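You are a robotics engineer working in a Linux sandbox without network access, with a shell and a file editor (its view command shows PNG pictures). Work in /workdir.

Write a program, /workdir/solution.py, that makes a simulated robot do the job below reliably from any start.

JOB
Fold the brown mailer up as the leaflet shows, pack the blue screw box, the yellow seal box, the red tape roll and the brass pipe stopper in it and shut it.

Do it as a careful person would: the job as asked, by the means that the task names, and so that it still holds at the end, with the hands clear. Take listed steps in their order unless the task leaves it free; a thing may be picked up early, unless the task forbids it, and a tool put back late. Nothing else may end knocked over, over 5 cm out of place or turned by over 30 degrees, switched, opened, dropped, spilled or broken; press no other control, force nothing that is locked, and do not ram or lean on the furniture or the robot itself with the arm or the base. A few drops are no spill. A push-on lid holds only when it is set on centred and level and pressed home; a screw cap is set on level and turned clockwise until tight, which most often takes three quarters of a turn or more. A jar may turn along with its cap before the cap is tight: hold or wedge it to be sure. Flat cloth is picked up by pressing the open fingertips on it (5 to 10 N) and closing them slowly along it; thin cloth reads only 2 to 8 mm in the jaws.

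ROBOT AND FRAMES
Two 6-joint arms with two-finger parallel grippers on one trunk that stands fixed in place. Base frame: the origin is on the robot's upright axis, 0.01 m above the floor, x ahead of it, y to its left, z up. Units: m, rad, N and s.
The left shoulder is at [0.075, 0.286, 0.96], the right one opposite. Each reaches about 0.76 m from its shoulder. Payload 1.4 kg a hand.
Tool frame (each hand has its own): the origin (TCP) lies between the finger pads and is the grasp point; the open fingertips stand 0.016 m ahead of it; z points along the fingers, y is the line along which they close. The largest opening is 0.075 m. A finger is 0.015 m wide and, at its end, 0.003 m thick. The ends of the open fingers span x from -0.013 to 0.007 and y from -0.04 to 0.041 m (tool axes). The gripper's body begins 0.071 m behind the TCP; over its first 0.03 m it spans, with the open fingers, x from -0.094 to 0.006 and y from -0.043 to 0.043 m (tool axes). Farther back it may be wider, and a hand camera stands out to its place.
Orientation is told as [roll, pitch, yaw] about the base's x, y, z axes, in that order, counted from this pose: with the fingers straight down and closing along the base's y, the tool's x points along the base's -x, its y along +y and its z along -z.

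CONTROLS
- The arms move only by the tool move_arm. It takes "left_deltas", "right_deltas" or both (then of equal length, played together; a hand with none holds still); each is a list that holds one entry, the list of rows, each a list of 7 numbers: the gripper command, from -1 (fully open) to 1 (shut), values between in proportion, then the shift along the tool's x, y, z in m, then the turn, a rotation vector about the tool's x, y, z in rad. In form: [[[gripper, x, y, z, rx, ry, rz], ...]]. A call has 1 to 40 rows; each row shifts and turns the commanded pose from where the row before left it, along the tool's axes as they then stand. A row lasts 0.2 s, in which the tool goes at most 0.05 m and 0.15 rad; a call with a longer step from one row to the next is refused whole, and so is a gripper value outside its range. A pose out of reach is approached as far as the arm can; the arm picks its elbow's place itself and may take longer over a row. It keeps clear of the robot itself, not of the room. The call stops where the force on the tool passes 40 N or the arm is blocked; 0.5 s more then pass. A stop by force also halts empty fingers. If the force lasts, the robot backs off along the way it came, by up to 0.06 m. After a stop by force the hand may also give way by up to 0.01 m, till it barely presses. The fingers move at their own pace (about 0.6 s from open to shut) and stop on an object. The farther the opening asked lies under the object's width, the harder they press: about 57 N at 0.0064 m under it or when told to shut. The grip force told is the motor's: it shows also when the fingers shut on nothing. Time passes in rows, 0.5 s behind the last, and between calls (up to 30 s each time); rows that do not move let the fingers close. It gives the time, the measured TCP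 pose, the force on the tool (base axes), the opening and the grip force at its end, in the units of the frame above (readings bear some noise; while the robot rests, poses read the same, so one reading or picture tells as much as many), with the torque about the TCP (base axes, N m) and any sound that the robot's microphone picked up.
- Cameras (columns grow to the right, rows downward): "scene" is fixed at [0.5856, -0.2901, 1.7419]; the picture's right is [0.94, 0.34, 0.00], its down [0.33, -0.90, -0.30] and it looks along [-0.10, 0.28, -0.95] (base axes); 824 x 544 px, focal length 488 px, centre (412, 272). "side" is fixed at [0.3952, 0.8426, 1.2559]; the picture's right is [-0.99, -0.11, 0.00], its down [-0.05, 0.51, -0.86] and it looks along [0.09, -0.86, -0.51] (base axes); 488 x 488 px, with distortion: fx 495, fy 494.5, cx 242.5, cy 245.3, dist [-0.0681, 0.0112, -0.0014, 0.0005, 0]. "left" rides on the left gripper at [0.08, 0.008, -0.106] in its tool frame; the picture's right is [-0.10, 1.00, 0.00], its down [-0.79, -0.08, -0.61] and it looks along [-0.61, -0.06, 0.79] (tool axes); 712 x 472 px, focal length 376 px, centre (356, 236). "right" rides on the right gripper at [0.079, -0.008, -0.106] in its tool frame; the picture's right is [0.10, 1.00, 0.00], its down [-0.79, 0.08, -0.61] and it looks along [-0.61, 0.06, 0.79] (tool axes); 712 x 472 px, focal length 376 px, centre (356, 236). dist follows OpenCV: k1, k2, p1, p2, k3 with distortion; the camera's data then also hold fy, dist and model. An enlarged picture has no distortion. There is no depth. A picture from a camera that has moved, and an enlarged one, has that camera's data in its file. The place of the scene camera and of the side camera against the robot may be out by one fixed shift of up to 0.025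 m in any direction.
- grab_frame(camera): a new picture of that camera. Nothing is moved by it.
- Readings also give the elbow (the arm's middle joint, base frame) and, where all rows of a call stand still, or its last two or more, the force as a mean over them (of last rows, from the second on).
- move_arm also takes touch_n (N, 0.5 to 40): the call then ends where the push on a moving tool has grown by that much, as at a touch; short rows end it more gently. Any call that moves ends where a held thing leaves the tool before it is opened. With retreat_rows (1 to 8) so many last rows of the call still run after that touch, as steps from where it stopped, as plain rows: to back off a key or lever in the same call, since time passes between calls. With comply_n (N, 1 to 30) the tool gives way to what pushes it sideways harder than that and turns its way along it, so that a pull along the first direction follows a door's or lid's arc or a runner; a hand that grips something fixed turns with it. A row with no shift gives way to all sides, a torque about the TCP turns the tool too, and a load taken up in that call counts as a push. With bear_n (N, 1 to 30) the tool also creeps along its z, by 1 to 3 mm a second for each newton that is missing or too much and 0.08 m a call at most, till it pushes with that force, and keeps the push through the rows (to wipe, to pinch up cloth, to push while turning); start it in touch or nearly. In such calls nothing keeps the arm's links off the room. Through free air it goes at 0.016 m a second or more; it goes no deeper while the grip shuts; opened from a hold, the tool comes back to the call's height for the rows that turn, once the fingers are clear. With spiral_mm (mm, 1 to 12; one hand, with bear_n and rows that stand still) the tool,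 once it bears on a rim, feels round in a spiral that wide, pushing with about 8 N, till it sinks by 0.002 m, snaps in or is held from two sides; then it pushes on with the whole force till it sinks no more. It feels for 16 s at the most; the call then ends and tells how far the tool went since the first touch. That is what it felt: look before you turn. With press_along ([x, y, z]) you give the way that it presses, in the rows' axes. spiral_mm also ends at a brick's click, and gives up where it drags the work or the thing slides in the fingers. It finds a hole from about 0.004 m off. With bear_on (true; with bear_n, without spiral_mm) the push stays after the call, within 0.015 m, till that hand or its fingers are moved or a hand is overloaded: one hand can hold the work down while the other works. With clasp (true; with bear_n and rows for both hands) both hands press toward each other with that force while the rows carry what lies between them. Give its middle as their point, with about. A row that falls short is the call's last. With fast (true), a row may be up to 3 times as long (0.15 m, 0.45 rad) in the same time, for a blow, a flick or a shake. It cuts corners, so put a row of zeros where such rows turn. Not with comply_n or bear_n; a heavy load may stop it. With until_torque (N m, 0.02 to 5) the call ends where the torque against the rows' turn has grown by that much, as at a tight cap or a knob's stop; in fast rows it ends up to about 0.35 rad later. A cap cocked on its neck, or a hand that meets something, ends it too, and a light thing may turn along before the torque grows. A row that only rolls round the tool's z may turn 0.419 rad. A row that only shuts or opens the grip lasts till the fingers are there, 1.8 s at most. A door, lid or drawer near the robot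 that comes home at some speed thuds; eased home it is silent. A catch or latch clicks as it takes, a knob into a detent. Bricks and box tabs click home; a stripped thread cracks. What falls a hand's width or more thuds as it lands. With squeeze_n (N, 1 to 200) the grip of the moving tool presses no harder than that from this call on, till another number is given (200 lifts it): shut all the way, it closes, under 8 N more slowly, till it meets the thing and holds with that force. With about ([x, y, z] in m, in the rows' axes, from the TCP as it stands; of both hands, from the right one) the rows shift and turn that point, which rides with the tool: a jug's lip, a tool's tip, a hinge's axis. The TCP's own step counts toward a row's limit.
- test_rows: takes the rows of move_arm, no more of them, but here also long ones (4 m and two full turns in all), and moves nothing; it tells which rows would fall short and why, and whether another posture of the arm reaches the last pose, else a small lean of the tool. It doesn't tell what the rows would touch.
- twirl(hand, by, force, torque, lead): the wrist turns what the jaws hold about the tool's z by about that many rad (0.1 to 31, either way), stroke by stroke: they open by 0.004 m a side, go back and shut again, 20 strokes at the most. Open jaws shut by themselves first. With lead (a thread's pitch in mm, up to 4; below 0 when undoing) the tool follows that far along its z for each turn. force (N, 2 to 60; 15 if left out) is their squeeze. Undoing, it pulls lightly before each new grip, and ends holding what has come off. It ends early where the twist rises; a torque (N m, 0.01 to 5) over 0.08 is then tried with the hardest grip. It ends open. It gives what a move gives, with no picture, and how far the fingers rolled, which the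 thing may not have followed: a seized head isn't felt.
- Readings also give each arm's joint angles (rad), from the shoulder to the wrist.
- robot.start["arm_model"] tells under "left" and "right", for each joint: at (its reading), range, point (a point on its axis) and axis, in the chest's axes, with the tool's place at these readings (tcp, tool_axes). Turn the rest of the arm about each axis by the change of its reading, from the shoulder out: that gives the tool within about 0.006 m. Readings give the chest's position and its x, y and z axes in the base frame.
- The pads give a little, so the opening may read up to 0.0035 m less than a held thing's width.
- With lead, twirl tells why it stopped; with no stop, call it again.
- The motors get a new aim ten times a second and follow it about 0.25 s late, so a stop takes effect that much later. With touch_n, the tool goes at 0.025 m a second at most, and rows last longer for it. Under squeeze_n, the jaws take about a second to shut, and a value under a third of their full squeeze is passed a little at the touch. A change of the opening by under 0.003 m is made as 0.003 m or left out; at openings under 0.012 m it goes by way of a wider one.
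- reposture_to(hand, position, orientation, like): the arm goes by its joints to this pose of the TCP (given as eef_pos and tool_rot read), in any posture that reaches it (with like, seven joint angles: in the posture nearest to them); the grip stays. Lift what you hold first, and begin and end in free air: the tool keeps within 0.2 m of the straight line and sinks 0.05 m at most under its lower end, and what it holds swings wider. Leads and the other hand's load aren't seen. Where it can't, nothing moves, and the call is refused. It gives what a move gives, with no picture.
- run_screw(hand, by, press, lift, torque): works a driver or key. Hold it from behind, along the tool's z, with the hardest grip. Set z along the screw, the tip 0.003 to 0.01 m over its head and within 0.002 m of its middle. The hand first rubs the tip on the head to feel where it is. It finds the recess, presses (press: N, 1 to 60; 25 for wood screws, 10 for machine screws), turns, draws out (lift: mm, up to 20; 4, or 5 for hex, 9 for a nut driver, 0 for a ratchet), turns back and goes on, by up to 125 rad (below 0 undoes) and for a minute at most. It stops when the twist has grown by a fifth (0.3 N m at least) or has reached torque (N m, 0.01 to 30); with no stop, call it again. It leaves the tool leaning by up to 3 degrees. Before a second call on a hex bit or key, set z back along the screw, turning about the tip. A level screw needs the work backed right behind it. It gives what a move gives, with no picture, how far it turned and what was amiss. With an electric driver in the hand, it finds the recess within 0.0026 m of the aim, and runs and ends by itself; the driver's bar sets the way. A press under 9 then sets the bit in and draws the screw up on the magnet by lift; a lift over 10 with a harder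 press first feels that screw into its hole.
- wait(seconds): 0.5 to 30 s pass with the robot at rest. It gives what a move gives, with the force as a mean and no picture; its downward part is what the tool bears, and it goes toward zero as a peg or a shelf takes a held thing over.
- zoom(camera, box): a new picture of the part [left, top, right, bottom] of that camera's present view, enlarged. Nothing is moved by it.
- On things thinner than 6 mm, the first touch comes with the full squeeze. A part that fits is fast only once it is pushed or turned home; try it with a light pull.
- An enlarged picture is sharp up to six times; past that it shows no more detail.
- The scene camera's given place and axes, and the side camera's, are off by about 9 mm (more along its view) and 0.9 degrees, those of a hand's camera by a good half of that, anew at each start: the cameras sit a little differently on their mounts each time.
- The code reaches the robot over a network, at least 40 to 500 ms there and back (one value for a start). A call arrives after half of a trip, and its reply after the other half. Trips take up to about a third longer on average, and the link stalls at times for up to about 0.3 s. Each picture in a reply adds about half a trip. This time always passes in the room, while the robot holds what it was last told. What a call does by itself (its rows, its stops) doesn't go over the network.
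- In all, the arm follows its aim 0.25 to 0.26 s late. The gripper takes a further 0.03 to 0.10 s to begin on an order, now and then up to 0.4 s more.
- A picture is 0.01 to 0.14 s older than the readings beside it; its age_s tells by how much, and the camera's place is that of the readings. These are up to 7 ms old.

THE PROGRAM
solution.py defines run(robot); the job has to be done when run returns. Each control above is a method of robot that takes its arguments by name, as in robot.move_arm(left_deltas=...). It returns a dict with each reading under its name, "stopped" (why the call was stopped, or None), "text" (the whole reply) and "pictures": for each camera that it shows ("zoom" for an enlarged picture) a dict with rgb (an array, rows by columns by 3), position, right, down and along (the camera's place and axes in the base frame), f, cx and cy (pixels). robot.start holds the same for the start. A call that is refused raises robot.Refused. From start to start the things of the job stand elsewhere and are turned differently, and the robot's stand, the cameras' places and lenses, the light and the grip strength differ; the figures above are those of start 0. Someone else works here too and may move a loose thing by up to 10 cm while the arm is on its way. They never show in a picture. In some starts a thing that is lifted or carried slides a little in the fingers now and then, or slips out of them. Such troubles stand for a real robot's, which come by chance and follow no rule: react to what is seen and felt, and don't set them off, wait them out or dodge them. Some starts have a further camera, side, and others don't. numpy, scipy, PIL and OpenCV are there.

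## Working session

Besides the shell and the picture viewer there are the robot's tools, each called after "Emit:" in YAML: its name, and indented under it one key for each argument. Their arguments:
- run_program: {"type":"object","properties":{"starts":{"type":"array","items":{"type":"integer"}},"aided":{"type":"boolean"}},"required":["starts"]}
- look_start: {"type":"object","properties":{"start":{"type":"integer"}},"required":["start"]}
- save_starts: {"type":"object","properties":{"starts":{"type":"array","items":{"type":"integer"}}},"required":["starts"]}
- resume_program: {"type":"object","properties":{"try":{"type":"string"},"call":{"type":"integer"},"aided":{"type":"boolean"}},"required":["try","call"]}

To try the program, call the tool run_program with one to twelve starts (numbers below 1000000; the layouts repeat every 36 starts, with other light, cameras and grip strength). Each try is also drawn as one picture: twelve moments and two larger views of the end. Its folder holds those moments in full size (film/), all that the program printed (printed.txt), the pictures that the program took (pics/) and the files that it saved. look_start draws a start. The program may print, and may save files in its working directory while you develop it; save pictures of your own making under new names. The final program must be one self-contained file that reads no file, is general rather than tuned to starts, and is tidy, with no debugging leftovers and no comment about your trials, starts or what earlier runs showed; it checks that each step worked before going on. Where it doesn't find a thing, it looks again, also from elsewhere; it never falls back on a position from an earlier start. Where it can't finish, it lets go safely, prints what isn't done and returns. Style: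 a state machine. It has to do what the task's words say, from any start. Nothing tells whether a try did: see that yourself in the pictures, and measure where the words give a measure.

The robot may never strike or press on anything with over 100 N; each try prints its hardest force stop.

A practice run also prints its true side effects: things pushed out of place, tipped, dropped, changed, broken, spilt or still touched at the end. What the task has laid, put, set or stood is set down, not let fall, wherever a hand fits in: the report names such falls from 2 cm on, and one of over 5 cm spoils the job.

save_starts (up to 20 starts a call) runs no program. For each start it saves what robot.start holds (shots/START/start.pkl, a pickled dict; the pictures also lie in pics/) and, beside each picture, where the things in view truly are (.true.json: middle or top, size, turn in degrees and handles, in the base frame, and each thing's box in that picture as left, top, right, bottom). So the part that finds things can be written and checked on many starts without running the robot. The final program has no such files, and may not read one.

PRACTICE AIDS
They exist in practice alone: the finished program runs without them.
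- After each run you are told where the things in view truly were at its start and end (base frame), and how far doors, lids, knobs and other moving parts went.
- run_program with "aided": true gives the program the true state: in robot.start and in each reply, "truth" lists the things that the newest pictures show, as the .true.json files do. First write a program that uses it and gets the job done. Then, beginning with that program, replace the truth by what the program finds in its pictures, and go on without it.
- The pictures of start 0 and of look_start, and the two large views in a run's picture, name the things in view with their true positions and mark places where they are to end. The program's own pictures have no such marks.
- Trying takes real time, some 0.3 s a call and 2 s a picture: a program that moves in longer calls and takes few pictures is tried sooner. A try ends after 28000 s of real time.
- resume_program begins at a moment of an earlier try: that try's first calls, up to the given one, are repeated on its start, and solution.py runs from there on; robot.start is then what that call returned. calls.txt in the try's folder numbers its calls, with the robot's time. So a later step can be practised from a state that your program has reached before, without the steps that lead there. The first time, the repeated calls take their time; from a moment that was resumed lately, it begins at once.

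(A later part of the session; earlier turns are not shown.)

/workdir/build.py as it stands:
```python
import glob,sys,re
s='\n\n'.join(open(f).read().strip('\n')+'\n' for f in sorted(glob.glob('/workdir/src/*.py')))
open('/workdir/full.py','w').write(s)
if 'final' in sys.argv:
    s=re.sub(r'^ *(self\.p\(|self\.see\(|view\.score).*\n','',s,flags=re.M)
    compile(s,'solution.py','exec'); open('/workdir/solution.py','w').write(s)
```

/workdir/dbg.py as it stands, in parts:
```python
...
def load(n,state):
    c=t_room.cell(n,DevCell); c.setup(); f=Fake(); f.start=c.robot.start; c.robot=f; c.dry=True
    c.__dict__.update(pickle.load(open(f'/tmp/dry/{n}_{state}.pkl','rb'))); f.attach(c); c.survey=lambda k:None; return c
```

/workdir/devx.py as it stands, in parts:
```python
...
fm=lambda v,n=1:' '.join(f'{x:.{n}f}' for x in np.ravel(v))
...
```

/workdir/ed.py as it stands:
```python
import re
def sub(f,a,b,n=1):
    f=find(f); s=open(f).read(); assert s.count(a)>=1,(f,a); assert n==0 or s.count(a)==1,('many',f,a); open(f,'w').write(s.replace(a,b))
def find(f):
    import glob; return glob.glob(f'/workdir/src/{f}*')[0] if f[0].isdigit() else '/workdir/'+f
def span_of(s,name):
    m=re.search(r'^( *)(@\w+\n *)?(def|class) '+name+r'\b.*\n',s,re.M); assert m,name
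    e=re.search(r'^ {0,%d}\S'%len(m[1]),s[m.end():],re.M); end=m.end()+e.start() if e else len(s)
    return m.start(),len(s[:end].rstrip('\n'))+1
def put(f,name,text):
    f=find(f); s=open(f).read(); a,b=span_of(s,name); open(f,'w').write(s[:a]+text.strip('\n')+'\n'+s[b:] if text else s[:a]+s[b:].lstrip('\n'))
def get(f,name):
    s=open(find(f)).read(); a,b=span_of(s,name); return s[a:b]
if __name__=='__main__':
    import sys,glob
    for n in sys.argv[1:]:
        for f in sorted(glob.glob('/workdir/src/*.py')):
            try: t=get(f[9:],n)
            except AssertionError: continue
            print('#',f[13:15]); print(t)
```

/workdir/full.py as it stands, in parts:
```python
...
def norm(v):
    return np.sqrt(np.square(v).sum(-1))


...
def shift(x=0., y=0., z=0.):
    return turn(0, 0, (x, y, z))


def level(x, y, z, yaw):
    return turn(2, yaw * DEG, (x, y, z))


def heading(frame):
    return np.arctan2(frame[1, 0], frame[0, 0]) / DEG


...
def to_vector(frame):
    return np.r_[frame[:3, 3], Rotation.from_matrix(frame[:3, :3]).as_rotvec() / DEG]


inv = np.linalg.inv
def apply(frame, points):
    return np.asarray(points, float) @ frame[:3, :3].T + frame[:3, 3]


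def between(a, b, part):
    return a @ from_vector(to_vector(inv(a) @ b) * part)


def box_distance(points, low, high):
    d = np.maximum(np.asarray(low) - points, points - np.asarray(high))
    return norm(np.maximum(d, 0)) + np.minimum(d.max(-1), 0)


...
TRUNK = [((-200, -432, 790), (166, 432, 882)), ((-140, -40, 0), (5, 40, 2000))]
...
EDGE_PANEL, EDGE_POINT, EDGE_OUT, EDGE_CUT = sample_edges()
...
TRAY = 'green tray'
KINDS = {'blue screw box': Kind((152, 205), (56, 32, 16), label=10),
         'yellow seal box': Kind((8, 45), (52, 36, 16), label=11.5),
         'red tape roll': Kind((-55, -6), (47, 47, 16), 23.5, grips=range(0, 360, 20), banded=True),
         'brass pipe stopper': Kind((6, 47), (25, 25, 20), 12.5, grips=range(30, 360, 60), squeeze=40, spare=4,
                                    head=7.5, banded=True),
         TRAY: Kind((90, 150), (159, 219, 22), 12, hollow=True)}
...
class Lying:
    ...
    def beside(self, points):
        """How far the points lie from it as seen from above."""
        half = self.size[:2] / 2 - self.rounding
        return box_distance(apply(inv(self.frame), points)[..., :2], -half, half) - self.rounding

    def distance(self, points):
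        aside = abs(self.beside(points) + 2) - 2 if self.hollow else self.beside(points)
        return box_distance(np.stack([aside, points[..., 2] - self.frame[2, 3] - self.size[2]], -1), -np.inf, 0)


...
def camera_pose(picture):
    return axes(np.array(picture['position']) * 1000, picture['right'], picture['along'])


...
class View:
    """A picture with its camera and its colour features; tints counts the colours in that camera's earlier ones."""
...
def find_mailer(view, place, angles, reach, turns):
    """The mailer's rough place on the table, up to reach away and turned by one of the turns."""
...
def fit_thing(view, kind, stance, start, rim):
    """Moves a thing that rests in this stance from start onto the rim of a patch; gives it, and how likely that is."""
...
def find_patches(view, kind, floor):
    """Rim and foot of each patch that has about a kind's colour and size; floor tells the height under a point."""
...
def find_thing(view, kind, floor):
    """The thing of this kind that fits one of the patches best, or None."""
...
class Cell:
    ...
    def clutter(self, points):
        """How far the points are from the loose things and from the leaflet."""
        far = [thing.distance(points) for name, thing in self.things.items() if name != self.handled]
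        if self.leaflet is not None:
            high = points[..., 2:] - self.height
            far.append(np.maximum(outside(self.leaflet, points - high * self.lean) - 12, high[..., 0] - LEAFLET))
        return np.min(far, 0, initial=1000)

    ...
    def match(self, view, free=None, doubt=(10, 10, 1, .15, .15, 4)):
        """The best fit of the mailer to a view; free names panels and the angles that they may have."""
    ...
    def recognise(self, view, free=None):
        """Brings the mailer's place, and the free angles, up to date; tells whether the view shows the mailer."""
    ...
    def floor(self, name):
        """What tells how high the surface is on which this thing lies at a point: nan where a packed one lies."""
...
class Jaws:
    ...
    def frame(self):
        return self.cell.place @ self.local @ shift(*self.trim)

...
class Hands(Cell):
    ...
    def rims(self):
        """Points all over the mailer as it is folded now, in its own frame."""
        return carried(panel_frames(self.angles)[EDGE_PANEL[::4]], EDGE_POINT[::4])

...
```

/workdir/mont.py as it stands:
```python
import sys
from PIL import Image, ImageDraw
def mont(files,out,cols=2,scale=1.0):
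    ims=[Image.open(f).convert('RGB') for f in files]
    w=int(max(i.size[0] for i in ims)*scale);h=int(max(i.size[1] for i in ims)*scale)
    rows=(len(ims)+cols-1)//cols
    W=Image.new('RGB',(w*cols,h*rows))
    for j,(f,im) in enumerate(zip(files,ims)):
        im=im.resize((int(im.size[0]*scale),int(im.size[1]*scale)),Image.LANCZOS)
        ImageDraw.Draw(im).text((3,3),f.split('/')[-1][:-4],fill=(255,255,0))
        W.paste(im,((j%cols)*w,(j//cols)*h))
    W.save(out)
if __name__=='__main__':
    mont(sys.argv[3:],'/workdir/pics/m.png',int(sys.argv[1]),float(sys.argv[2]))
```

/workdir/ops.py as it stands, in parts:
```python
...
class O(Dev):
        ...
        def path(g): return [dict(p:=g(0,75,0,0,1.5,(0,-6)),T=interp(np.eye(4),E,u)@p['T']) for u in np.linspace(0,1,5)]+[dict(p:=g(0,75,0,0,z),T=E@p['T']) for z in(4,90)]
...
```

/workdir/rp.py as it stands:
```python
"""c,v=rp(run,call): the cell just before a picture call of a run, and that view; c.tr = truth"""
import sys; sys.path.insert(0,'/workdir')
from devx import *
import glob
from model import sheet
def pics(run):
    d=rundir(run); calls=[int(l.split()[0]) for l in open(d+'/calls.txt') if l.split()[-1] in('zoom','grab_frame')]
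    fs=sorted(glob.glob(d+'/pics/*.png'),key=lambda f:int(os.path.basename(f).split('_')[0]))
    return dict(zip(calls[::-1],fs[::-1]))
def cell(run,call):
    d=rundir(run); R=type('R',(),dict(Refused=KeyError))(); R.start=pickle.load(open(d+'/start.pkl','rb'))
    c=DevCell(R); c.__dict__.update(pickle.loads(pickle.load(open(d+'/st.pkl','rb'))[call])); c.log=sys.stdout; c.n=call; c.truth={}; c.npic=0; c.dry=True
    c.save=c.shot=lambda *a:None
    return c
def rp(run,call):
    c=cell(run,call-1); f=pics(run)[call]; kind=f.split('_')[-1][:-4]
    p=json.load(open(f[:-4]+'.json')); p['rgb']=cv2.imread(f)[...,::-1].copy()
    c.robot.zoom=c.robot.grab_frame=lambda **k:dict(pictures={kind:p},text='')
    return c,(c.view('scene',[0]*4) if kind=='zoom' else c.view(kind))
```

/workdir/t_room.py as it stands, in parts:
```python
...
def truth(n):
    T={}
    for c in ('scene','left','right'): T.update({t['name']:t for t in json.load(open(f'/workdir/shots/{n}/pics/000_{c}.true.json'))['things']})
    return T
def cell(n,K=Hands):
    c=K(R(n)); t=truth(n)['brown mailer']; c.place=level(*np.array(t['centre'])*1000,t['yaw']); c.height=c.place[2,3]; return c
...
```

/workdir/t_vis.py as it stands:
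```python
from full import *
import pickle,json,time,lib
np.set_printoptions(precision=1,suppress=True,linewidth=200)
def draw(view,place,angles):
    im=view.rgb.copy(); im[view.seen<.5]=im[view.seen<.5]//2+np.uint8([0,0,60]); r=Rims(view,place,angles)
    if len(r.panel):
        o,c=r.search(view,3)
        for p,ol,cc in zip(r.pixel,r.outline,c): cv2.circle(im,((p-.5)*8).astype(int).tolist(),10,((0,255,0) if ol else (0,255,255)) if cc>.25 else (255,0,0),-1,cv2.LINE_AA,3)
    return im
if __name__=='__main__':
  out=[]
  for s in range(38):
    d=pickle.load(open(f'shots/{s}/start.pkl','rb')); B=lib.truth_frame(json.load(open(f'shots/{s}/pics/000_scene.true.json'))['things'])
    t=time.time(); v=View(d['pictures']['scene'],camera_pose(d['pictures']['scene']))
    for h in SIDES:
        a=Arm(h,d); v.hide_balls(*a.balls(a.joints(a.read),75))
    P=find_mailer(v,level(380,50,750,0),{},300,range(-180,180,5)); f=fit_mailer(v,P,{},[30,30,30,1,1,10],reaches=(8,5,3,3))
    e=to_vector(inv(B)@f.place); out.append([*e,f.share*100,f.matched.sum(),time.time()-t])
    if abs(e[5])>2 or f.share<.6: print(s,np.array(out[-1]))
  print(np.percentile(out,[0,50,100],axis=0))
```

```bash
cd /workdir && cat devx.py | head -150; cat t_room.py | head -40
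```

```text
import sys,os,copy,pickle,json
sys.path.insert(0,'/workdir')
import full
from full import *
import lib
Arm.drift=np.zeros(3)
PARKED=PARKINGS[0]; Cell.parked=dict.fromkeys(SIDES,PARKED); Cell.scene_calibrated=True
from t_vis import draw
def short(n): return {'tuck':'tf','left wing':'llw','right wing':'rlw'}.get(n) or ''.join(w[0] for w in n.split())
fm=lambda v,n=1:' '.join(f'{x:.{n}f}' for x in np.ravel(v))
class DevMixin:
    def setup(s,call=0,st=None):
        s.log=open('log.txt','w'); s.n=call; s.st=st or {}; s.npic=0; s.truth={}; s.dry=False; s.verbose=0
    def p(s,*a): print(*a,file=s.log,flush=True)
    def save(s):
        s.st[s.n]=pickle.dumps({k:v for k,v in s.__dict__.items() if k not in('robot','log','st','n','npic','lastview','truth','heard','dry')}); pickle.dump(s.st,open('st.pkl','wb'))
    def call(s,name,**a):
        if name!='move_arm': s.save()
        r=super().call(name,**a); s.n+=1; s.t=r.get('t')
        if name in('zoom','grab_frame'): s.truth={t['name'].replace('brown mailer ',''):t for t in r.get('truth',[])}
        for k,v in r.items():
            if name not in('zoom','grab_frame') and not k.startswith(('left','right','chest','truth','pictures','text','stopped','arm_model','stops','head')) and k!='t': s.p(f'  c{s.n}',k,v)
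        if r.get('stopped'): s.p(f'  c{s.n} STOP',r['stopped'][:110])
        for l in r['text'].split('\n'):
            if any(w in l.lower() for w in ('out of reach',)): s.p(f'  c{s.n} !!',l[:170])
        s.save(); return r
    def view(s,camera,box=None):
        s.lastview=v=super().view(camera,box); return v
    def shot(s,v,place=None,angles=None):
        cv2.imwrite(f'v{s.npic}.png',draw(v,s.place if place is None else place,s.angles if angles is None else angles)[...,::-1]); cv2.imwrite(f'r{s.npic}.png',v.rgb[...,::-1])
        pickle.dump(dict(pose=v.pose,focal=v.focal,centre=v.centre,seen=np.packbits(v.seen>.5),place=s.place,angles=s.angles,truth=s.truth),open(f'r{s.npic}.pkl','wb')); s.npic+=1
    def true_angles(s): return ' '.join(f"{''.join(w[0] for w in k.split())}{t['now']:.0f}" for k,t in sorted(s.truth.items()) if abs(t.get('now',0))>1.5 and (abs(t.get('now',0)-90)>1.6 or 'lid' in k or 'tuck' in k))
    def match(s,view,free=None,**k):
        f=super().match(view,free,**k); s.shot(view,f.place,f.angles)
        s.p(f'V{s.npic-1} c{s.n} {f.share:.2f}/{f.matched.sum():.0f} d',fm(to_vector(inv(s.place)@f.place)[[0,1,2,5]],0),*[f'{short(n)}={f.angles.get(n,0):.0f}/{f.matched[NAMES.index(n)]:.0f}' for n in free or()],'|',s.true_angles()); return f
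    def see(s,note='',P=(0,0,30),r=150,cam='scene'):
        if cam=='side':
            c=s.robot.start['pictures']['side']; uv,z=lib.project(c,apply(s.place,P)); k=r*c['f']/z; uv=np.clip(uv,k,c['rgb'].shape[1::-1]-k*np.ones(2)); v=s.view('side',[*uv-k,*uv+k]); v.seen[:]=1
        else: v=s.overhead(apply(s.place,P),r) if cam=='scene' else s.view(cam)
        if cam=='scene' and 'front wall' not in s.truth:
            t=s.truth; s.overhead(apply(s.place,(0,0,30)),45); s.truth={**t,**s.truth}
        s.shot(v); s.p(f'S{s.npic-1} c{s.n}',note,s.true_angles(),s.true_place())
    def true_place(s):
        t=s.truth.get('brown mailer')
        return '@'+fm(apply(inv(s.place),np.array(t['centre'])*1000),0)+f" y{t['yaw']-heading(s.place):.0f} t{t['tilt']}"+s.true_goods() if t else ''
    def true_goods(s):
        t=s.truth['brown mailer']; F=inv(level(*np.array(t['centre'])*1000,t['yaw']))
        return ''.join(f" {n.split()[0]}:{fm(p,0)}/{(s.truth[n]['yaw']-t['yaw']+45)%90-45:.0f}/{s.truth[n]['tilt']:.0f}" for n in GOODS if n in s.truth and abs(p:=apply(F,np.array(s.truth[n]['centre'])*1000)).max()<95)
    def watch(s,side,P,eye):
        a=s.arms[side]; P,eye=apply(s.place,P),apply(s.place,eye)
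        st=max((Step(axes(eye,X,P-eye)@turn(2,r*DEG)@turn(0,-12*DEG)@inv(a.mount),OPEN) for r in range(0,360,15)),key=lambda t:s.ease(side,[t]))
        s.p('watch',fm(s.ease(side,[st]),2)); s.travel(side,st)
    def choose(s,*a,**k):
        j=super().choose(*a,**k); s.p('choose',j.side,j.flip,j.pitch,fm(j.local[:3,3],0),f'ease {j.ease:.2f}',*[f'| {k.flip} {k.pitch} {fm(k.local[:2,3],0)}' for k in j.partners]); return j
    def choose_pair(s,*a,**k):
        j0=super().choose_pair(*a,**k); s.p('pair',*[f'{j.side} {j.flip} {j.pitch} {fm(j.local[:2,3],0)} e{j.ease:.2f} |' for j in (j0,j0.holder)]); return j0
    def send(s,orders,pace,*a):
        s.save(); super().send(orders,pace,*a)
        for h in orders:
            e=to_vector(inv(s.arms[h].order)@s.arms[h].read)
            if pace>40 and (norm(e[:3])>4 or norm(e[3:])>1.2): s.p(f'  c{s.n} travel err',fm(e))
    def move(s,paths,**k):
        try: super().move(paths,**k)
        except Setback as e:
            if 'cannot' in str(e):
                for h,st in paths.items(): q=s.arms[h].aim(st)[1]; s.p('  lee',fm(s.arms[h].leeway(q),2),'room',fm(s.room(h,s.arms[h].aim(st),st[0].width,None)),'q',fm(q[-1]/DEG,0))
            raise
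    def tell(s,j,note=''):
        a=j.arm; s.p(f' c{s.n} {note} in',fm(j.tip(-1)),'out',fm(j.tip(1)[::2]),f'a{j.tilt():.1f} w{a.width:.1f} F',fm(a.force@j.frame[:3,:3],0))
class DevCell(DevMixin,Job): pass
def rundir(run):
    import glob
    if run=='-': return sorted(glob.glob('/workdir/runs/*'))[-1]
    n,_,k=str(run).partition('/'); return glob.glob(f'/workdir/runs/{int(n):03d}_start{k or "*"}')[0]
class Shim:
    def __init__(s,robot,start): s._r=robot; s.start=start
    def __getattr__(s,k): return getattr(s._r,k)
def make(robot,run=None,call=0):
    if run is None:
        c=DevCell(robot); c.setup(); pickle.dump({k:v for k,v in robot.start.items()},open('start.pkl','wb')); return c
    import glob,shutil
    d=rundir(run); shutil.copy(d+'/start.pkl','start.pkl')
    c=DevCell(Shim(robot,pickle.load(open('start.pkl','rb')))); st={k:v for k,v in pickle.load(open(d+'/st.pkl','rb')).items() if k<=call}
    c.scene_calibrated=True; c.__dict__.update(pickle.loads(st[call])); c.setup(call,st)
    if hasattr(type(robot),'dry'): robot.attach(c); c.dry=True
    return c

_move=Jaws.move
def _told(j,steps,**k):
    import inspect
    f=inspect.stack()[1]
    try: _move(j,steps,**k)
    finally:
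        if getattr(j.cell,'verbose',1) and (not j.cell.dry or 'v' in sys.argv): j.cell.tell(j,f.function)
Jaws.move=_told

def why(c,side,steps,beside=None):
    a=c.arms[side]; q,o=a.aim(steps); b=np.r_[a.undrifted(np.array([s.pose for s in steps]))-a.offset,o]; wd=max(s.width for s in steps); out=[]
    for qq,s in zip(q,steps):
        ce,r=a.balls(qq,s.width); fr=c.place@panel_frames({**c.angles,**s.angles})
        d=box_distance((ce-fr[:,None,:3,3])@fr[:,:3,:3],*BOUNDS)-r; d=np.r_[d,[ce[:,2]-c.place[2,3]-r]]; d[:,:BLADES]=99
        i,k=np.unravel_index(d.argmin(),d.shape); out.append((d.min(),f'{d.min():.0f}:{short((NAMES+["T"])[i])}/{k}'))
    L=np.c_[b-a.low,a.high-b,b[:,2]-.5]; i,k=np.unravel_index(L.argmin(),L.shape)
    return f'lee {L.min():.2f}(J{k%6+1}{"-+s"[k//6]}@{i%len(steps)}{"o"*(i//len(steps))}) trunk {c.room(side,(q,o),wd,None):.0f} oth {c.room(side,(q,o),wd,beside):.0f} clut {(c.clutter(a.balls(q,wd)[0])-r).min():.0f} card {min(out)[1]}@{np.argmin([o[0] for o in out])} q {fm(q[[0,-1],1:]/DEG,0)}'

def _do(c,f,*a): c.p('==',c.n,f.__name__,*[x for x in a if isinstance(x,str)]); return f(*a)
DevMixin.do=_do
np.set_printoptions(precision=1,suppress=True)
DevMixin.why=why
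full.fm=fm
_opt=Hands.options
def _options(s,frames,steps,*a,**k):
    o=_opt(s,frames,steps,*a,**k)
    if 'o' in sys.argv:
        for j in o[:8]: s.p('   opt',j.side,j.flip,j.pitch,fm(j.local[:3,3],0),why(s,j.side,steps(j),k.get('beside')))
    return o
DevCell.options=_options

class Halt(Exception): pass
def _failed(c):
    import traceback
    c.p('   at',*[x.name for x in traceback.extract_tb(sys.exc_info()[2])][1:]); c.fails=getattr(c,'fails',0)+1
    c.see('failed',(0,0,30),200)
    if c.fails>=getattr(c,'maxfails',99): raise Halt
DevMixin.failed=_failed
def go(c,state,maxfails=1,last=None):
    c.fails=0; c.maxfails=maxfails
    if last: setattr(DevCell,last,lambda c:None)
    try: c.work(getattr(c,state))
    except Halt: pass
import sys,pickle,json,lib
from full import *
from model import sheet
class R:
    def __init__(s,n): s.start=pickle.load(open(f'/workdir/shots/{n}/start.pkl','rb'))
    def grab_frame(s,camera): return s.start
def truth(n):
    T={}
    for c in ('scene','left','right'): T.update({t['name']:t for t in json.load(open(f'/workdir/shots/{n}/pics/000_{c}.true.json'))['things']})
    return T
def cell(n,K=Hands):
    c=K(R(n)); t=truth(n)['brown mailer']; c.place=level(*np.array(t['centre'])*1000,t['yaw']); c.height=c.place[2,3]; return c
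def largest(mask):
    labels,n=ndimage.label(mask); return labels==np.bincount(labels.ravel(),minlength=2)[1:].argmax()+1
def disc(n): return cv2.getStructuringElement(cv2.MORPH_ELLIPSE,(n,n))
def leaflet(v,place):
    grid=np.stack(np.meshgrid(*map(np.arange,v.size)),-1)+.5
    ground=v.on_plane(grid,place[2,3])
    own=(panel_at(apply(inv(place),ground))>=0)|(v.fresh>.2)|(v.seen<.5)
    ink=cv2.morphologyEx(v.light,cv2.MORPH_BLACKHAT,disc(7))>.12
    brown=(v.card>.6)&(cv2.morphologyEx(v.light,cv2.MORPH_BLACKHAT,np.ones((41,41)))>.3)
    free=~cv2.dilate(own.astype(np.uint8),disc(25)).astype(bool)
    m=cv2.morphologyEx((ink&free).astype(np.uint8),cv2.MORPH_CLOSE,disc(35))
    m=cv2.morphologyEx(m,cv2.MORPH_OPEN,disc(21))
    labels,n=ndimage.label(m)
    sc=np.bincount(labels.ravel(),(brown&(v.light>np.median(v.light)-.8)).ravel(),minlength=2)[1:]
    return m,labels==sc.argmax()+1,np.sort(sc)[::-1][:2]
if __name__=='__main__':
    ims=[];S=eval(sys.argv[1])
    for s in S:
        c=cell(s); v=c.view('scene'); a,b,sc=leaflet(v,c.place); im=v.rgb.copy(); print(s,sc,end=' ')
        im[a>0,2]=200; cv2.polylines(im,[cv2.convexHull(np.argwhere(b)[:,::-1].astype(np.int32))],True,(255,0,0),3)
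        g=largest((v.fresh>.25)&(v.light>2.7)); cv2.polylines(im,[cv2.convexHull(np.argwhere(g)[:,::-1].astype(np.int32))],True,(255,255,0),3)
        ims.append(im)
    sheet(ims,6,.3,labels=list(S))
```

```bash
cd /workdir && python3 build.py && cmp solution.py final_v19.py; cat > t_1036.py <<'F'
import sys; sys.path.insert(0,'/workdir')
from devx import *
import t_room
D='/workdir/runs/153_start1036/pics/'
def pic(n):
    p=json.load(open(D+n+'.json')); p['rgb']=cv2.imread(D+n+'.png')[...,::-1].copy(); return p
c=t_room.cell(28,DevCell); c.log=sys.stdout; c.n=0; c.truth={}; c.npic=0; c.shot=c.save=lambda *a:None
p=pic('029_scene'); v=View(p,camera_pose(p),0); tint=v.tints
c.place=find_mailer(v,c.place,{},300,range(-180,180,5))
def V(n): p=pic(n); return View(p,camera_pose(p),tint)
c.place=c.match(V('030_zoom'),doubt=(30,30,30,1,1,10)).place
flat=level(*c.place[:3,3],heading(c.place)); err=flat@inv(c.place); c.place=flat; c.height=flat[2,3]
def V(n): p=pic(n); return View(p,err@camera_pose(p),tint)
tray=find_thing(V('032_zoom'),KINDS[TRAY],c.floor(TRAY)); c.things={TRAY:tray}
print('tray',to_vector(tray.frame)[[0,1,5]],tray.score)
P=[]
for n in ('034_zoom','054_zoom','072_zoom','090_zoom','107_zoom'):
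    c.recognise(V(n)); P.append(c.place); pts=apply(c.place,c.rims())
    print(n,to_vector(c.place)[[0,1,5]],'clutter',c.clutter(pts).min().round(1),'beside',tray.beside(pts).min().round(1),'all',tray.beside(apply(c.place,EDGE_POINT)).min().round(1))
t2=find_thing(V('150_zoom'),KINDS[TRAY],c.floor(TRAY)); print('tray after',to_vector(t2.frame)[[0,1,5]],t2.score)
pickle.dump((P,tray),open('/tmp/p1036.pkl','wb'))
F
python3 t_1036.py 2>&1 | grep -v '^V'; python3 -c "
import pickle,sys; sys.path.insert(0,'/workdir')
from full import *
import t_room
T=t_room.truth(28); print(T['brown mailer']['centre'],T['brown mailer']['yaw'],[k for k in T if 'mailer' not in k])
print(to_vector(pickle.load(open('rooms.pkl','rb'))[28][0].frame))"
```

```text
tray [ 619.9  -40.4 -147.9] 0.9099240680914444
034_zoom [334.3 201.2 -25. ] clutter 33.1 beside 33.1 all 29.9
054_zoom [336.  177.9 -26.8] clutter 9.9 beside 9.9 all 6.8
072_zoom [391.2  94.1 -37.2] clutter -1.8 beside -70.7 all -70.7
090_zoom [360.   83.5 -50.1] clutter -1.5 beside -5.7 all -6.3
107_zoom [350.9  95.6 -54.8] clutter 11.2 beside 11.2 all 11.2
tray after [ 667.5 -109.7   50.8] 0.6577809154629394
[0.338, 0.215, 0.76] -26.0 ['blue screw box', 'yellow seal box', 'red tape roll', 'brass pipe stopper']
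[ 618.97116779  -34.32292783  758.6          -0.           -0.
 -149.00186072]
```

```bash
cd /workdir && cat > t_1036b.py <<'F'
import sys; sys.path.insert(0,'/workdir')
from devx import *
import t_room
P,tray=pickle.load(open('/tmp/p1036.pkl','rb'))
c=t_room.cell(28,DevCell); rims=c.rims(); print(len(rims),len(EDGE_POINT))
solid=replace(tray,hollow=False)
for g in ((345,94,-56),(355,94,-56)):
  goal=level(*g[:2],P[0][2,3],g[2])
  for start in P[:2]:
    print('start',to_vector(start)[[0,1,5]],'goal',g)
    for x,y in ((0, 0), (-30, 0), (0, 30), (0, -30), (-45, 35)):
        m=shift(x,y)@between(start,goal,.5)
        way=[between(m,start,p) for p in (1,.75,.5,.25)]+[between(m,goal,p) for p in (0,.25,.5,.75,1)]
        print(' ',x,y,'hollow',fm([tray.distance(apply(w,rims)).min() for w in way],0),'| solid',fm([solid.distance(apply(w,rims)).min() for w in way],0),'| trunk',fm(min(box_distance(apply(w,rims)-20*Z,*TRUNK[0]).min()-15 for w in way),0))
F
python3 t_1036b.py; for d in runs/152_*; do echo $d $(grep -a "^search.*green" $d/log.txt | awk '{print $5","$6"("$7")"}' | head -8); done
```

```text
461 1841
start [334.3 201.2 -25. ] goal (345, 94, -56)
  0 0 hollow 33 16 -1 -1 -0 -1 3 3 11 | solid 33 16 -1 -3 -15 -21 -17 3 11 | trunk 14
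  -30 0 hollow 33 20 11 10 11 -2 -1 9 11 | solid 33 20 11 10 11 -12 -4 9 11 | trunk 14
  0 30 hollow 33 22 12 6 5 1 4 -1 11 | solid 33 22 12 6 5 -6 -20 -1 11 | trunk 14
  0 -30 hollow 33 9 -0 -0 1 2 -0 7 11 | solid 33 9 -4 -18 -21 -21 -9 7 11 | trunk 14
  -45 35 hollow 33 29 27 37 40 16 -2 8 11 | solid 33 29 27 37 40 16 -4 8 11 | trunk 14
start [336.  177.9 -26.8] goal (345, 94, -56)
  0 0 hollow 10 -2 -1 0 2 0 -2 5 11 | solid 10 -4 -3 -13 -17 -21 -13 5 11 | trunk 14
  -30 0 hollow 10 -0 5 0 -1 1 -0 12 11 | solid 10 -0 5 0 -1 -11 -0 12 11 | trunk 14
  0 30 hollow 10 2 -1 2 -2 0 -2 1 11 | solid 10 2 -3 2 -6 -14 -21 1 11 | trunk 14
  0 -30 hollow 10 -1 5 -1 2 3 -2 9 11 | solid 10 -11 -16 -19 -21 -19 -5 9 11 | trunk 14
  -45 35 hollow 10 9 19 25 33 8 -1 10 11 | solid 10 9 19 25 33 8 -3 10 11 | trunk 14
start [334.3 201.2 -25. ] goal (355, 94, -56)
  0 0 hollow 33 15 -2 -1 2 0 -1 -2 6 | solid 33 15 -2 -5 -19 -21 -21 -4 6 | trunk 14
  -30 0 hollow 33 19 9 7 8 2 -0 2 6 | solid 33 19 9 7 8 -15 -11 2 6 | trunk 14
  0 30 hollow 33 21 11 2 3 0 -0 -2 6 | solid 33 21 11 2 3 -12 -21 -8 6 | trunk 14
  0 -30 hollow 33 9 0 2 -1 -1 -2 -0 6 | solid 33 9 -6 -20 -21 -21 -16 -0 6 | trunk 14
  -45 35 hollow 33 28 25 35 36 13 2 1 6 | solid 33 28 25 35 36 13 -10 1 6 | trunk 14
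start [336.  177.9 -26.8] goal (355, 94, -56)
  0 0 hollow 10 -1 -1 -2 1 -1 3 -2 6 | solid 10 -5 -4 -16 -19 -21 -19 -2 6 | trunk 14
  -30 0 hollow 10 -1 4 -1 -1 -1 -1 4 6 | solid 10 -1 4 -3 -3 -15 -6 4 6 | trunk 14
  0 30 hollow 10 1 1 -0 1 1 2 -0 6 | solid 10 1 -5 -0 -8 -17 -21 -6 6 | trunk 14
  0 -30 hollow 10 0 3 0 -0 2 0 2 6 | solid 10 -11 -17 -21 -21 -21 -11 2 6 | trunk 14
  -45 35 hollow 10 8 17 22 29 4 -1 3 6 | solid 10 8 17 22 29 4 -9 3 6 | trunk 14
runs/152_start1010
runs/152_start1019
runs/152_start1020
runs/152_start1021
runs/152_start1022
runs/152_start1023
runs/152_start1024
runs/152_start1025
runs/152_start1026
runs/152_start1027
runs/152_start1028
runs/152_start1029
```

```bash
cd /workdir && python3 - <<'F'
import glob,re,numpy as np
E={'slide':[],'tow':[]}
for d in sorted(glob.glob('runs/1[0-5]*')):
    try: L=open(d+'/log.txt',errors='ignore').read().split('\n')
    except: continue
    if int(d[5:8])<115: continue
    for i,l in enumerate(L):
        k=l.split(' ')[0]
        if k in E:
            for m in L[i+1:i+25]:
                if m.startswith('!!'): break
                if m.startswith('V'):
                    w=m.split(); x,y,z,a=map(float,w[4:8]); E[k].append((np.hypot(x,y)+abs(a)*3.7,d[5:],w[1],x,y,a,l[:70])); break
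for k,v in E.items():
    e=np.array([x[0] for x in v]); print(k,len(e),np.percentile(e,[50,75,90,97]).round())
    for x in sorted(v)[::-1][:6]: print('  ',x)
F
grep -a -c "^search" runs/15*/log.txt | head -3; for d in runs/152_*; do echo $d; grep -a -A1 "^tray" $d/log.txt | tr '\n' ' ' | cut -c1-200; echo; done
```

```text
slide 107 [12. 25. 40. 71.]
   (np.float64(353.77553556441865), '124_start112', 'c86', -142.0, -154.0, 39.0, 'slide 1 0.26 (array([-60., 175.]), -15) (array([130.,   0.]), -15)')
   (np.float64(88.04913792078372), '152_start1010', 'c40', 33.0, 15.0, 14.0, 'slide 1 0.31 (array([-60., 175.]), -15) (array([195.,   0.]), -45)')
   (np.float64(82.1270539113887), '115_start136', 'c40', 22.0, 15.0, 15.0, 'slide 1 0.25 (array([-40.,  90.]), 15) (array([195.,   0.]), -45)')
   (np.float64(71.6245154965971), '115_start109', 'c252', -14.0, -8.0, -15.0, 'slide 1 0.26 (array([-60., 175.]), 0) (array([130.,   0.]), -15)')
   (np.float64(68.82938636592641), '152_start1025', 'c36', 17.0, -1.0, -14.0, 'slide 1 0.25 (array([-55.,   0.]), -15) (array([195.,   0.]), -15)')
   (np.float64(56.300000000000004), '115_start109', 'c37', -23.0, 0.0, -9.0, 'slide 1 0.21 (array([-60., 175.]), -15) (array([195.,   0.]), 0)')
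tow 138 [ 5.  7.  9. 16.]
   (np.float64(24.864249196572977), '124_start112', 'c584', -17.0, 4.0, -2.0, 'tow 1 left 0 0.49')
   (np.float64(19.644003745317534), '124_start112', 'c368', 8.0, -3.0, 3.0, 'tow 1 left 0 0.33')
   (np.float64(19.16225774829855), '115_start113', 'c267', 4.0, 7.0, -3.0, 'tow 1 right 0 0.28')
   (np.float64(18.71370849898476), '124_start112', 'c847', -8.0, -8.0, 2.0, 'tow 1 left 0 0.58')
   (np.float64(16.0312195418814), '124_start112', 'c751', -16.0, 1.0, 0.0, 'tow 1 left 0 0.53')
   (np.float64(13.995630140987), '124_start112', 'c806', -9.0, -5.0, 1.0, 'tow 1 left 0 0.60')
runs/151_start1012/log.txt:0
runs/152_start1010/log.txt:0
runs/152_start1019/log.txt:0
runs/152_start1010
tray 698 -201 -> 558 -121 right 40 0.32  off [-0.9  0.9] -- tray 560 -121 -> 698 -201 right 40 0.32   c639 travel err -4.2 0.6 -5.0 -0.2 -0.4 0.5 

runs/152_start1019
tray 650 -143 -> 540 -127 right 30 0.34  off [ 0.4 -3.9] -- tray 543 -128 -> 650 -143 right 30 0.34  off [ 2.3 -5.6] 

runs/152_start1020
tray 635 -175 -> 525 -159 right 0 0.22  off [-0.   0.2] -- tray 524 -156 -> 635 -175 right 0 0.22  off [-0.2 -3.6] 

runs/152_start1021
tray 648 -54 -> 468 10 right -20 0.22  off [ 0.1 -0.1] -- tray 464 9 -> 648 -54 right -20 0.21  off [ 3.1 -2. ] 

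runs/152_start1022
tray 629 -196 -> 569 -196 right 0 0.21  off [-0.  0.] -- tray 571 -195 -> 629 -195 right 0 0.21  off [ 0.1 -1.6] 

runs/152_start1023
tray 648 -201 -> 588 -201 right 10 0.24  off [-0.1 -0.1] -- tray 589 -202 -> 647 -201 right 10 0.24  off [ 1.4 -3. ] 

runs/152_start1024
tray 667 -44 -> 497 68 right -30 0.32  off [ 0.2 -3.1] -- tray 495 62 -> 666 -45 right -30 0.32  off [ 2.1 -2.1] 

runs/152_start1025
tray 723 -173 -> 573 -173 right 30 0.25  off [-0.  0.] -- tray 577 -173 -> 723 -173 right 30 0.25  off [ 0.7 -7. ] 

runs/152_start1026
tray 568 -137 -> 528 -137 right 0 0.38  off [ 1.9 -2.8] -- tray 532 -140 -> 568 -137 right 0 0.38  off [ 0.2 -4. ] 

runs/152_start1027
tray 644 -55 -> 484 41 right -20 0.32  off [ 2.6 -0.9] -- tray 483 37 -> 644 -55 right -20 0.32   c476 travel err -2.4 -3.2 -2.1 0.0 -0.3 0.8 

runs/152_start1028
tray 623 -156 -> 593 -172 right 0 0.36  off [ 0.7 -2.5] -- tray 596 -171 -> 623 -156 right 0 0.36  off [-0.2 -3.9] 

runs/152_start1029
tray 687 -200 -> 547 -136 right 30 0.20  off [ 0.  -0.1] -- tray 552 -137 -> 687 -200 right 30 0.20  off [ 1. -3.] 
```

```bash
cd /workdir && cat runs/153_start1038/printed.txt; python3 - <<'F'
import sys; sys.path.insert(0,'/workdir')
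from rp import *
P=pics('153/1038'); ks=sorted(P); print([(k,os.path.basename(P[k])[:-4]) for k in ks[-52:]])
F
```

```text
Setback in return_tray: the tray did not come along
The mailer is folded, packed and shut.
[(461, '516_scene'), (462, '517_side'), (463, '518_zoom'), (465, '520_right'), (468, '523_right'), (471, '526_right'), (482, '537_zoom'), (483, '538_zoom'), (484, '539_scene'), (485, '540_zoom'), (486, '541_side'), (487, '542_zoom'), (489, '544_left'), (491, '546_zoom'), (493, '548_right'), (496, '551_right'), (499, '554_right'), (510, '565_zoom'), (511, '566_scene'), (512, '567_zoom'), (513, '568_side'), (514, '569_zoom'), (516, '571_right'), (518, '573_zoom'), (519, '574_zoom'), (520, '575_scene'), (521, '576_zoom'), (522, '577_side'), (523, '578_zoom'), (525, '580_right'), (528, '583_right'), (534, '589_zoom'), (535, '590_scene'), (536, '591_zoom'), (537, '592_side'), (538, '593_zoom'), (540, '595_right'), (543, '598_right'), (545, '600_zoom'), (546, '601_scene'), (547, '602_zoom'), (548, '603_side'), (549, '604_zoom'), (551, '606_right'), (554, '609_right'), (556, '611_zoom'), (564, '619_zoom'), (575, '631_zoom'), (587, '643_zoom'), (594, '651_zoom'), (614, '671_zoom'), (620, '678_zoom')]
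```

View /workdir/runs/153_start1038/film.png

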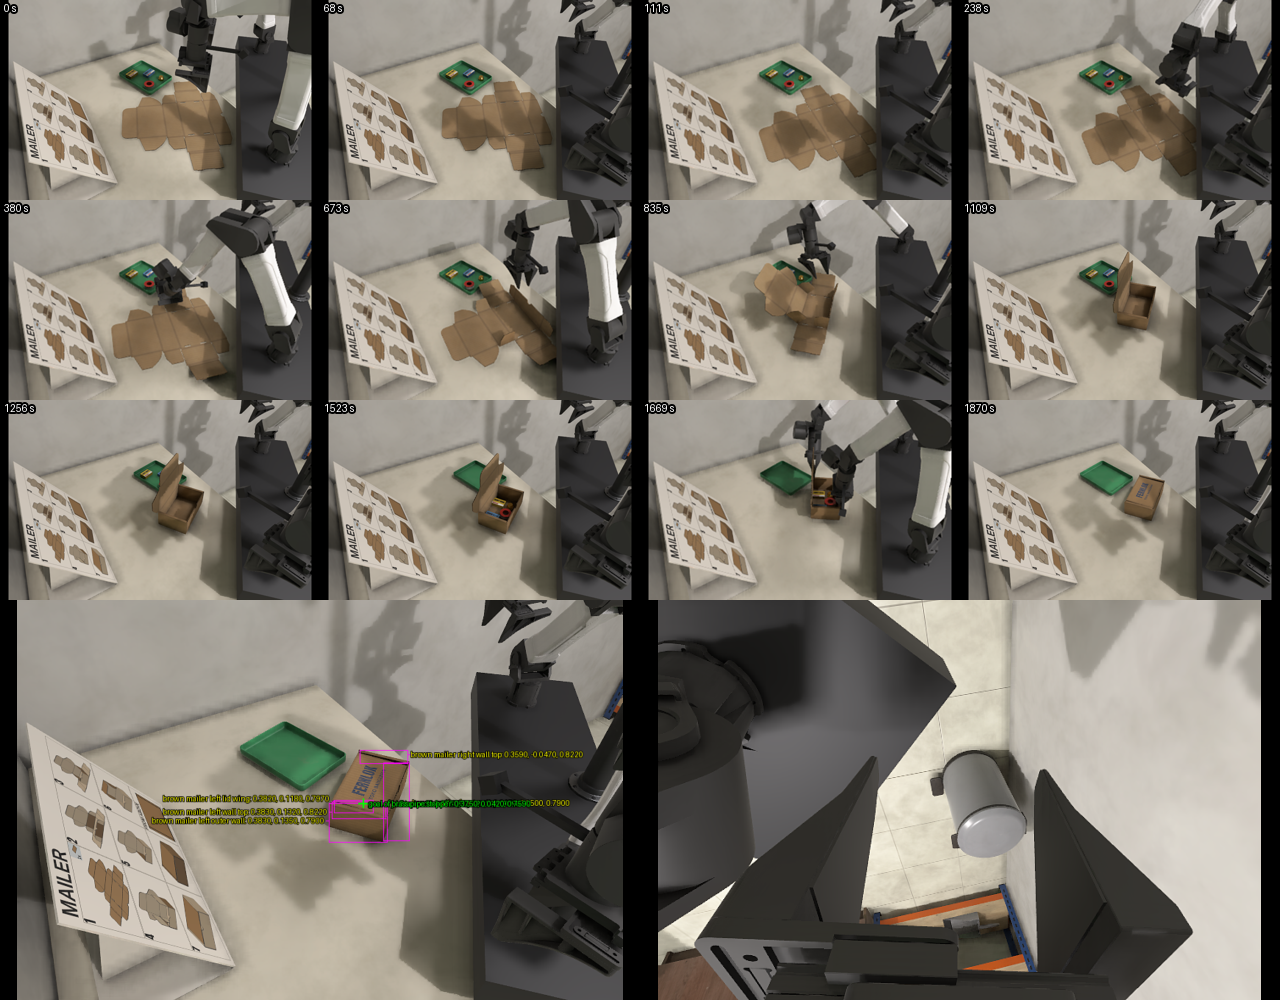

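```bash
cd /workdir && python3 ed.py find_thing fit_thing find_patches; P=runs/153_start1038/pics; python3 mont.py 4 0.4 $P/574_zoom.png $P/580_right.png $P/583_right.png $P/589_zoom.png $P/595_right.png $P/598_right.png $P/606_right.png $P/609_right.png
```

```text
# 40
def find_thing(view, kind, floor):
    """The thing of this kind that fits one of the patches best, or None."""
    patches = find_patches(view, kind, floor)
    for stances, need in (([np.eye(4)], .62), ([turn(0, np.pi), turn(0, np.pi / 2), turn(1, np.pi / 2)], .8)):
        lying, _ = max((fit_thing(view, kind, stance, level(*foot, yaw) @ shift(y=kind.size[1] / 12), rim)
                        for (rim, foot), stance, yaw in product(patches, stances, range(0, 360, 45))),
                       key=lambda fit: fit[1], default=(None, 0))
        if lying and lying.score > need:
            return lying
    return None

# 40
def fit_thing(view, kind, stance, start, rim):
    """Moves a thing that rests in this stance from start onto the rim of a patch; gives it, and how likely that is."""
    size = abs(stance[:3, :3]) @ kind.size
    points, normals = (apply(stance, part) for part in kind.skin())
    points[:, 2] += size[2] / 2
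    scale = view.project(start[:3, 3])[1] / view.focal[0]

    def shown(frame):
        facing = dot(normals, unit(apply(inv(frame), view.pose[:3, 3]) - points))
        return view.project(apply(frame, points[facing >= min(.12, np.quantile(facing, .8))]))[0]

    def gaps(v):
        return (outside(fence(shown(start @ level(*v[:2], 0, v[2]))), rim) + .5) * scale
    v, slack = np.zeros(3), 1 + scale + size.max() / 80
    for soft in (size.max() / 5, 2 * slack):      # what hides a part of the thing only draws the patch's rim inward
        v = least_squares(lambda v: np.maximum(gap := gaps(v), soft * np.tanh(gap / soft)), v, max_nfev=10).x
    frame = start @ level(*v[:2], 0, v[2])
    areas = [cv2.contourArea(cv2.convexHull(np.float32(pixels))) for pixels in (rim, shown(frame))]
    score = np.exp(-(gaps(v) / slack) ** 2 / 2).mean() * min(areas) / max(areas)
    lying = Lying(frame, size, kind.rounding * round(abs(stance[2, 2])), kind.hollow, score)
    top = evenly(view.project(replace(lying, size=size - 5).outline() + size[2] * Z)[0])
    own, ground, shows = (np.stack([view.sample(view.warm, pixels), view.sample(view.fresh, pixels)], -1)
                          for pixels in (*(rim + k * (rim - rim.mean(0)) for k in (-.15, .2)), top))
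    bare = norm(shows - np.median(ground, 0)) < .3 * norm(np.median(own, 0) - np.median(ground, 0))
    return lying, score - bare.mean() / 2

# 40
def find_patches(view, kind, floor):
    """Rim and foot of each patch that has about a kind's colour and size; floor tells the height under a point."""
    contours = cv2.findContours(view.coloured(kind.hues), cv2.RETR_EXTERNAL, cv2.CHAIN_APPROX_NONE)[0]
    patches, parted = [], combinations(sorted(contours, key=cv2.contourArea)[-5:], 2)       # as by a label
    for contour in [*contours, *(np.r_[a, b] for a, b in parted if cdist(a[:, 0], b[:, 0]).min() < len(b) / 6)]:
        corners = cv2.convexHull(contour)[:, 0]
        rim = evenly(corners + .5)
        height = floor(view.on_plane(rim.mean(0), floor(0 * Z) + kind.size[2] / 2))
        middle = view.on_plane(rim.mean(0), height + kind.size[2] / 2)
        share = cv2.contourArea(corners) * (view.project(middle)[1] / view.focal[0]) ** 2 / np.prod(kind.size[:2])
        if .15 < share < 2.5 and norm(middle[:2]) < 1100:
            patches.append((abs(np.log(share)), rim, np.r_[middle[:2], height]))
    return [patch[1:] for patch in sorted(patches, key=lambda patch: patch[0])[:4]]
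```

View /workdir/pics/m.png

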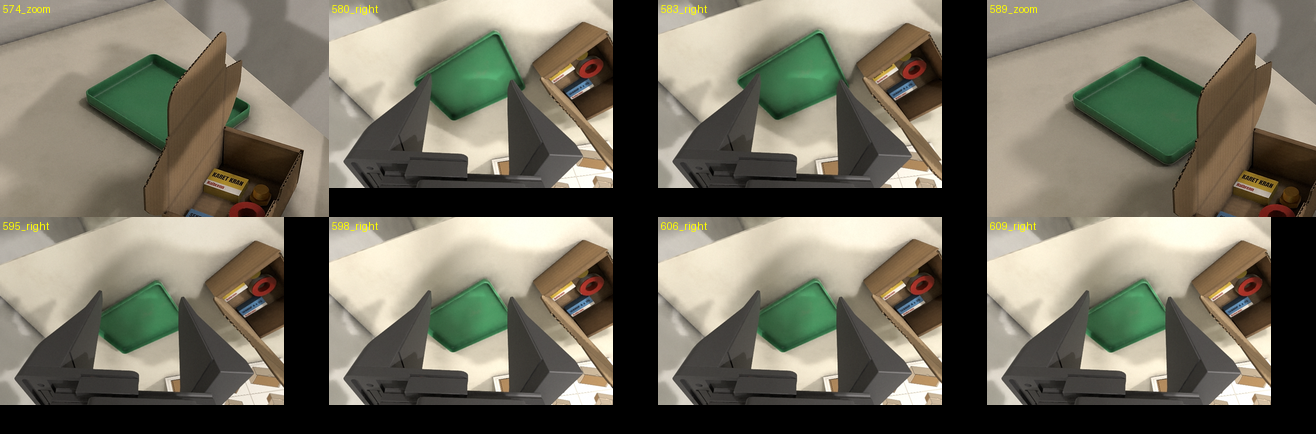

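```bash
cd /workdir && cat > t_1038.py <<'F'
import sys; sys.path.insert(0,'/workdir')
from devx import *
import t_room
D='/workdir/runs/153_start1038/pics/'
def pic(n):
    p=json.load(open(D+n+'.json')); p['rgb']=cv2.imread(D+n+'.png')[...,::-1].copy(); return p
tints={}
for k,n in (('zoom','005_scene'),('right','000_right')): p=pic(n); tints[k]=View(p,camera_pose(p),0).tints
import glob
first=[os.path.basename(f)[:-4] for f in sorted(glob.glob(D+'0[0-3]*_zoom.png'))]
for n in first+['574_zoom','589_zoom','591_zoom','580_right','583_right','595_right','598_right']:
    p=pic(n); v=View(p,camera_pose(p),tints[n.split('_')[1]]); kind=KINDS[TRAY]
    pa=find_patches(v,kind,lambda p:758)
    l,_=max((fit_thing(v,kind,np.eye(4),level(*foot,yaw)@shift(y=kind.size[1]/12),rim) for (rim,foot),yaw in product(pa,range(0,360,45))),key=lambda f:f[1],default=(None,0))
    if l: print(n,fm(l.frame[:2,3],0),fm(heading(l.frame)%180,0),fm(l.score,2))
F
python3 t_1038.py
```

```text
006_zoom 577 -107 62 0.96
030_zoom 577 -107 62 0.96
032_zoom 577 -108 62 0.96
034_zoom 577 -107 62 0.96
574_zoom 508 -125 61 0.41
589_zoom 574 -107 62 0.72
591_zoom 574 -107 62 0.72
580_right 513 -93 61 0.74
583_right 512 -93 61 0.73
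595_right 575 -74 62 0.53
598_right 575 -75 62 0.53
```

```bash
cd /workdir && cat > t_green.py <<'F'
import sys; sys.path.insert(0,'/workdir')
from devx import *
import t_room,glob
from multiprocessing import Pool
ROOMS=pickle.load(open('/workdir/rooms.pkl','rb'))
def one(n):
    st=pickle.load(open(f'shots/{n}/start.pkl','rb')); out=[]; kind=KINDS[TRAY]
    for cam,p in st['pictures'].items():
        v=View(p,camera_pose(p),0)
        for rim,foot in find_patches(v,kind,lambda p:758):
            l,_=max((fit_thing(v,kind,np.eye(4),level(*foot,yaw)@shift(y=kind.size[1]/12),rim) for yaw in range(0,360,45)),key=lambda f:f[1])
            out.append((n,cam,round(l.score,2),round(norm(l.frame[:2,3]-ROOMS[n%36][0].frame[:2,3]))))
    return out
S=sorted(int(os.path.basename(d)) for d in glob.glob('shots/*') if os.path.basename(d).isdigit())
with Pool(2) as P: R=sum(P.map(one,S),[])
print(len(S),len(R))
print('far',sorted([r for r in R if r[3]>120],key=lambda r:-r[2])[:8])
print('wrong, fixed cams',sorted([r for r in R if 45<r[3]<=120 and r[1] in('scene',)],key=lambda r:-r[2])[:8])
print('low but right',sorted([r for r in R if r[3]<=45 and r[2]<.62 and r[1]=='scene'],key=lambda r:-r[2]))
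F
time OMP_NUM_THREADS=1 python3 t_green.py 2>&1 | sed 's/np.float64//g'
```

```text
119 444
far [(13, 'left', (0.17), 123), (229, 'left', (0.16), 125), (29, 'left', (0.15), 158), (364, 'right', (0.15), 146), (260, 'right', (0.07), 150)]
wrong, fixed cams [(230, 'scene', (0.9), 48), (245, 'scene', (0.47), 53), (258, 'scene', (0.41), 64)]
low but right [(258, 'scene', (0.56), 11), (253, 'scene', (0.45), 21)]
real	0m32.085s
user	1m0.299s
sys	0m1.003s
```

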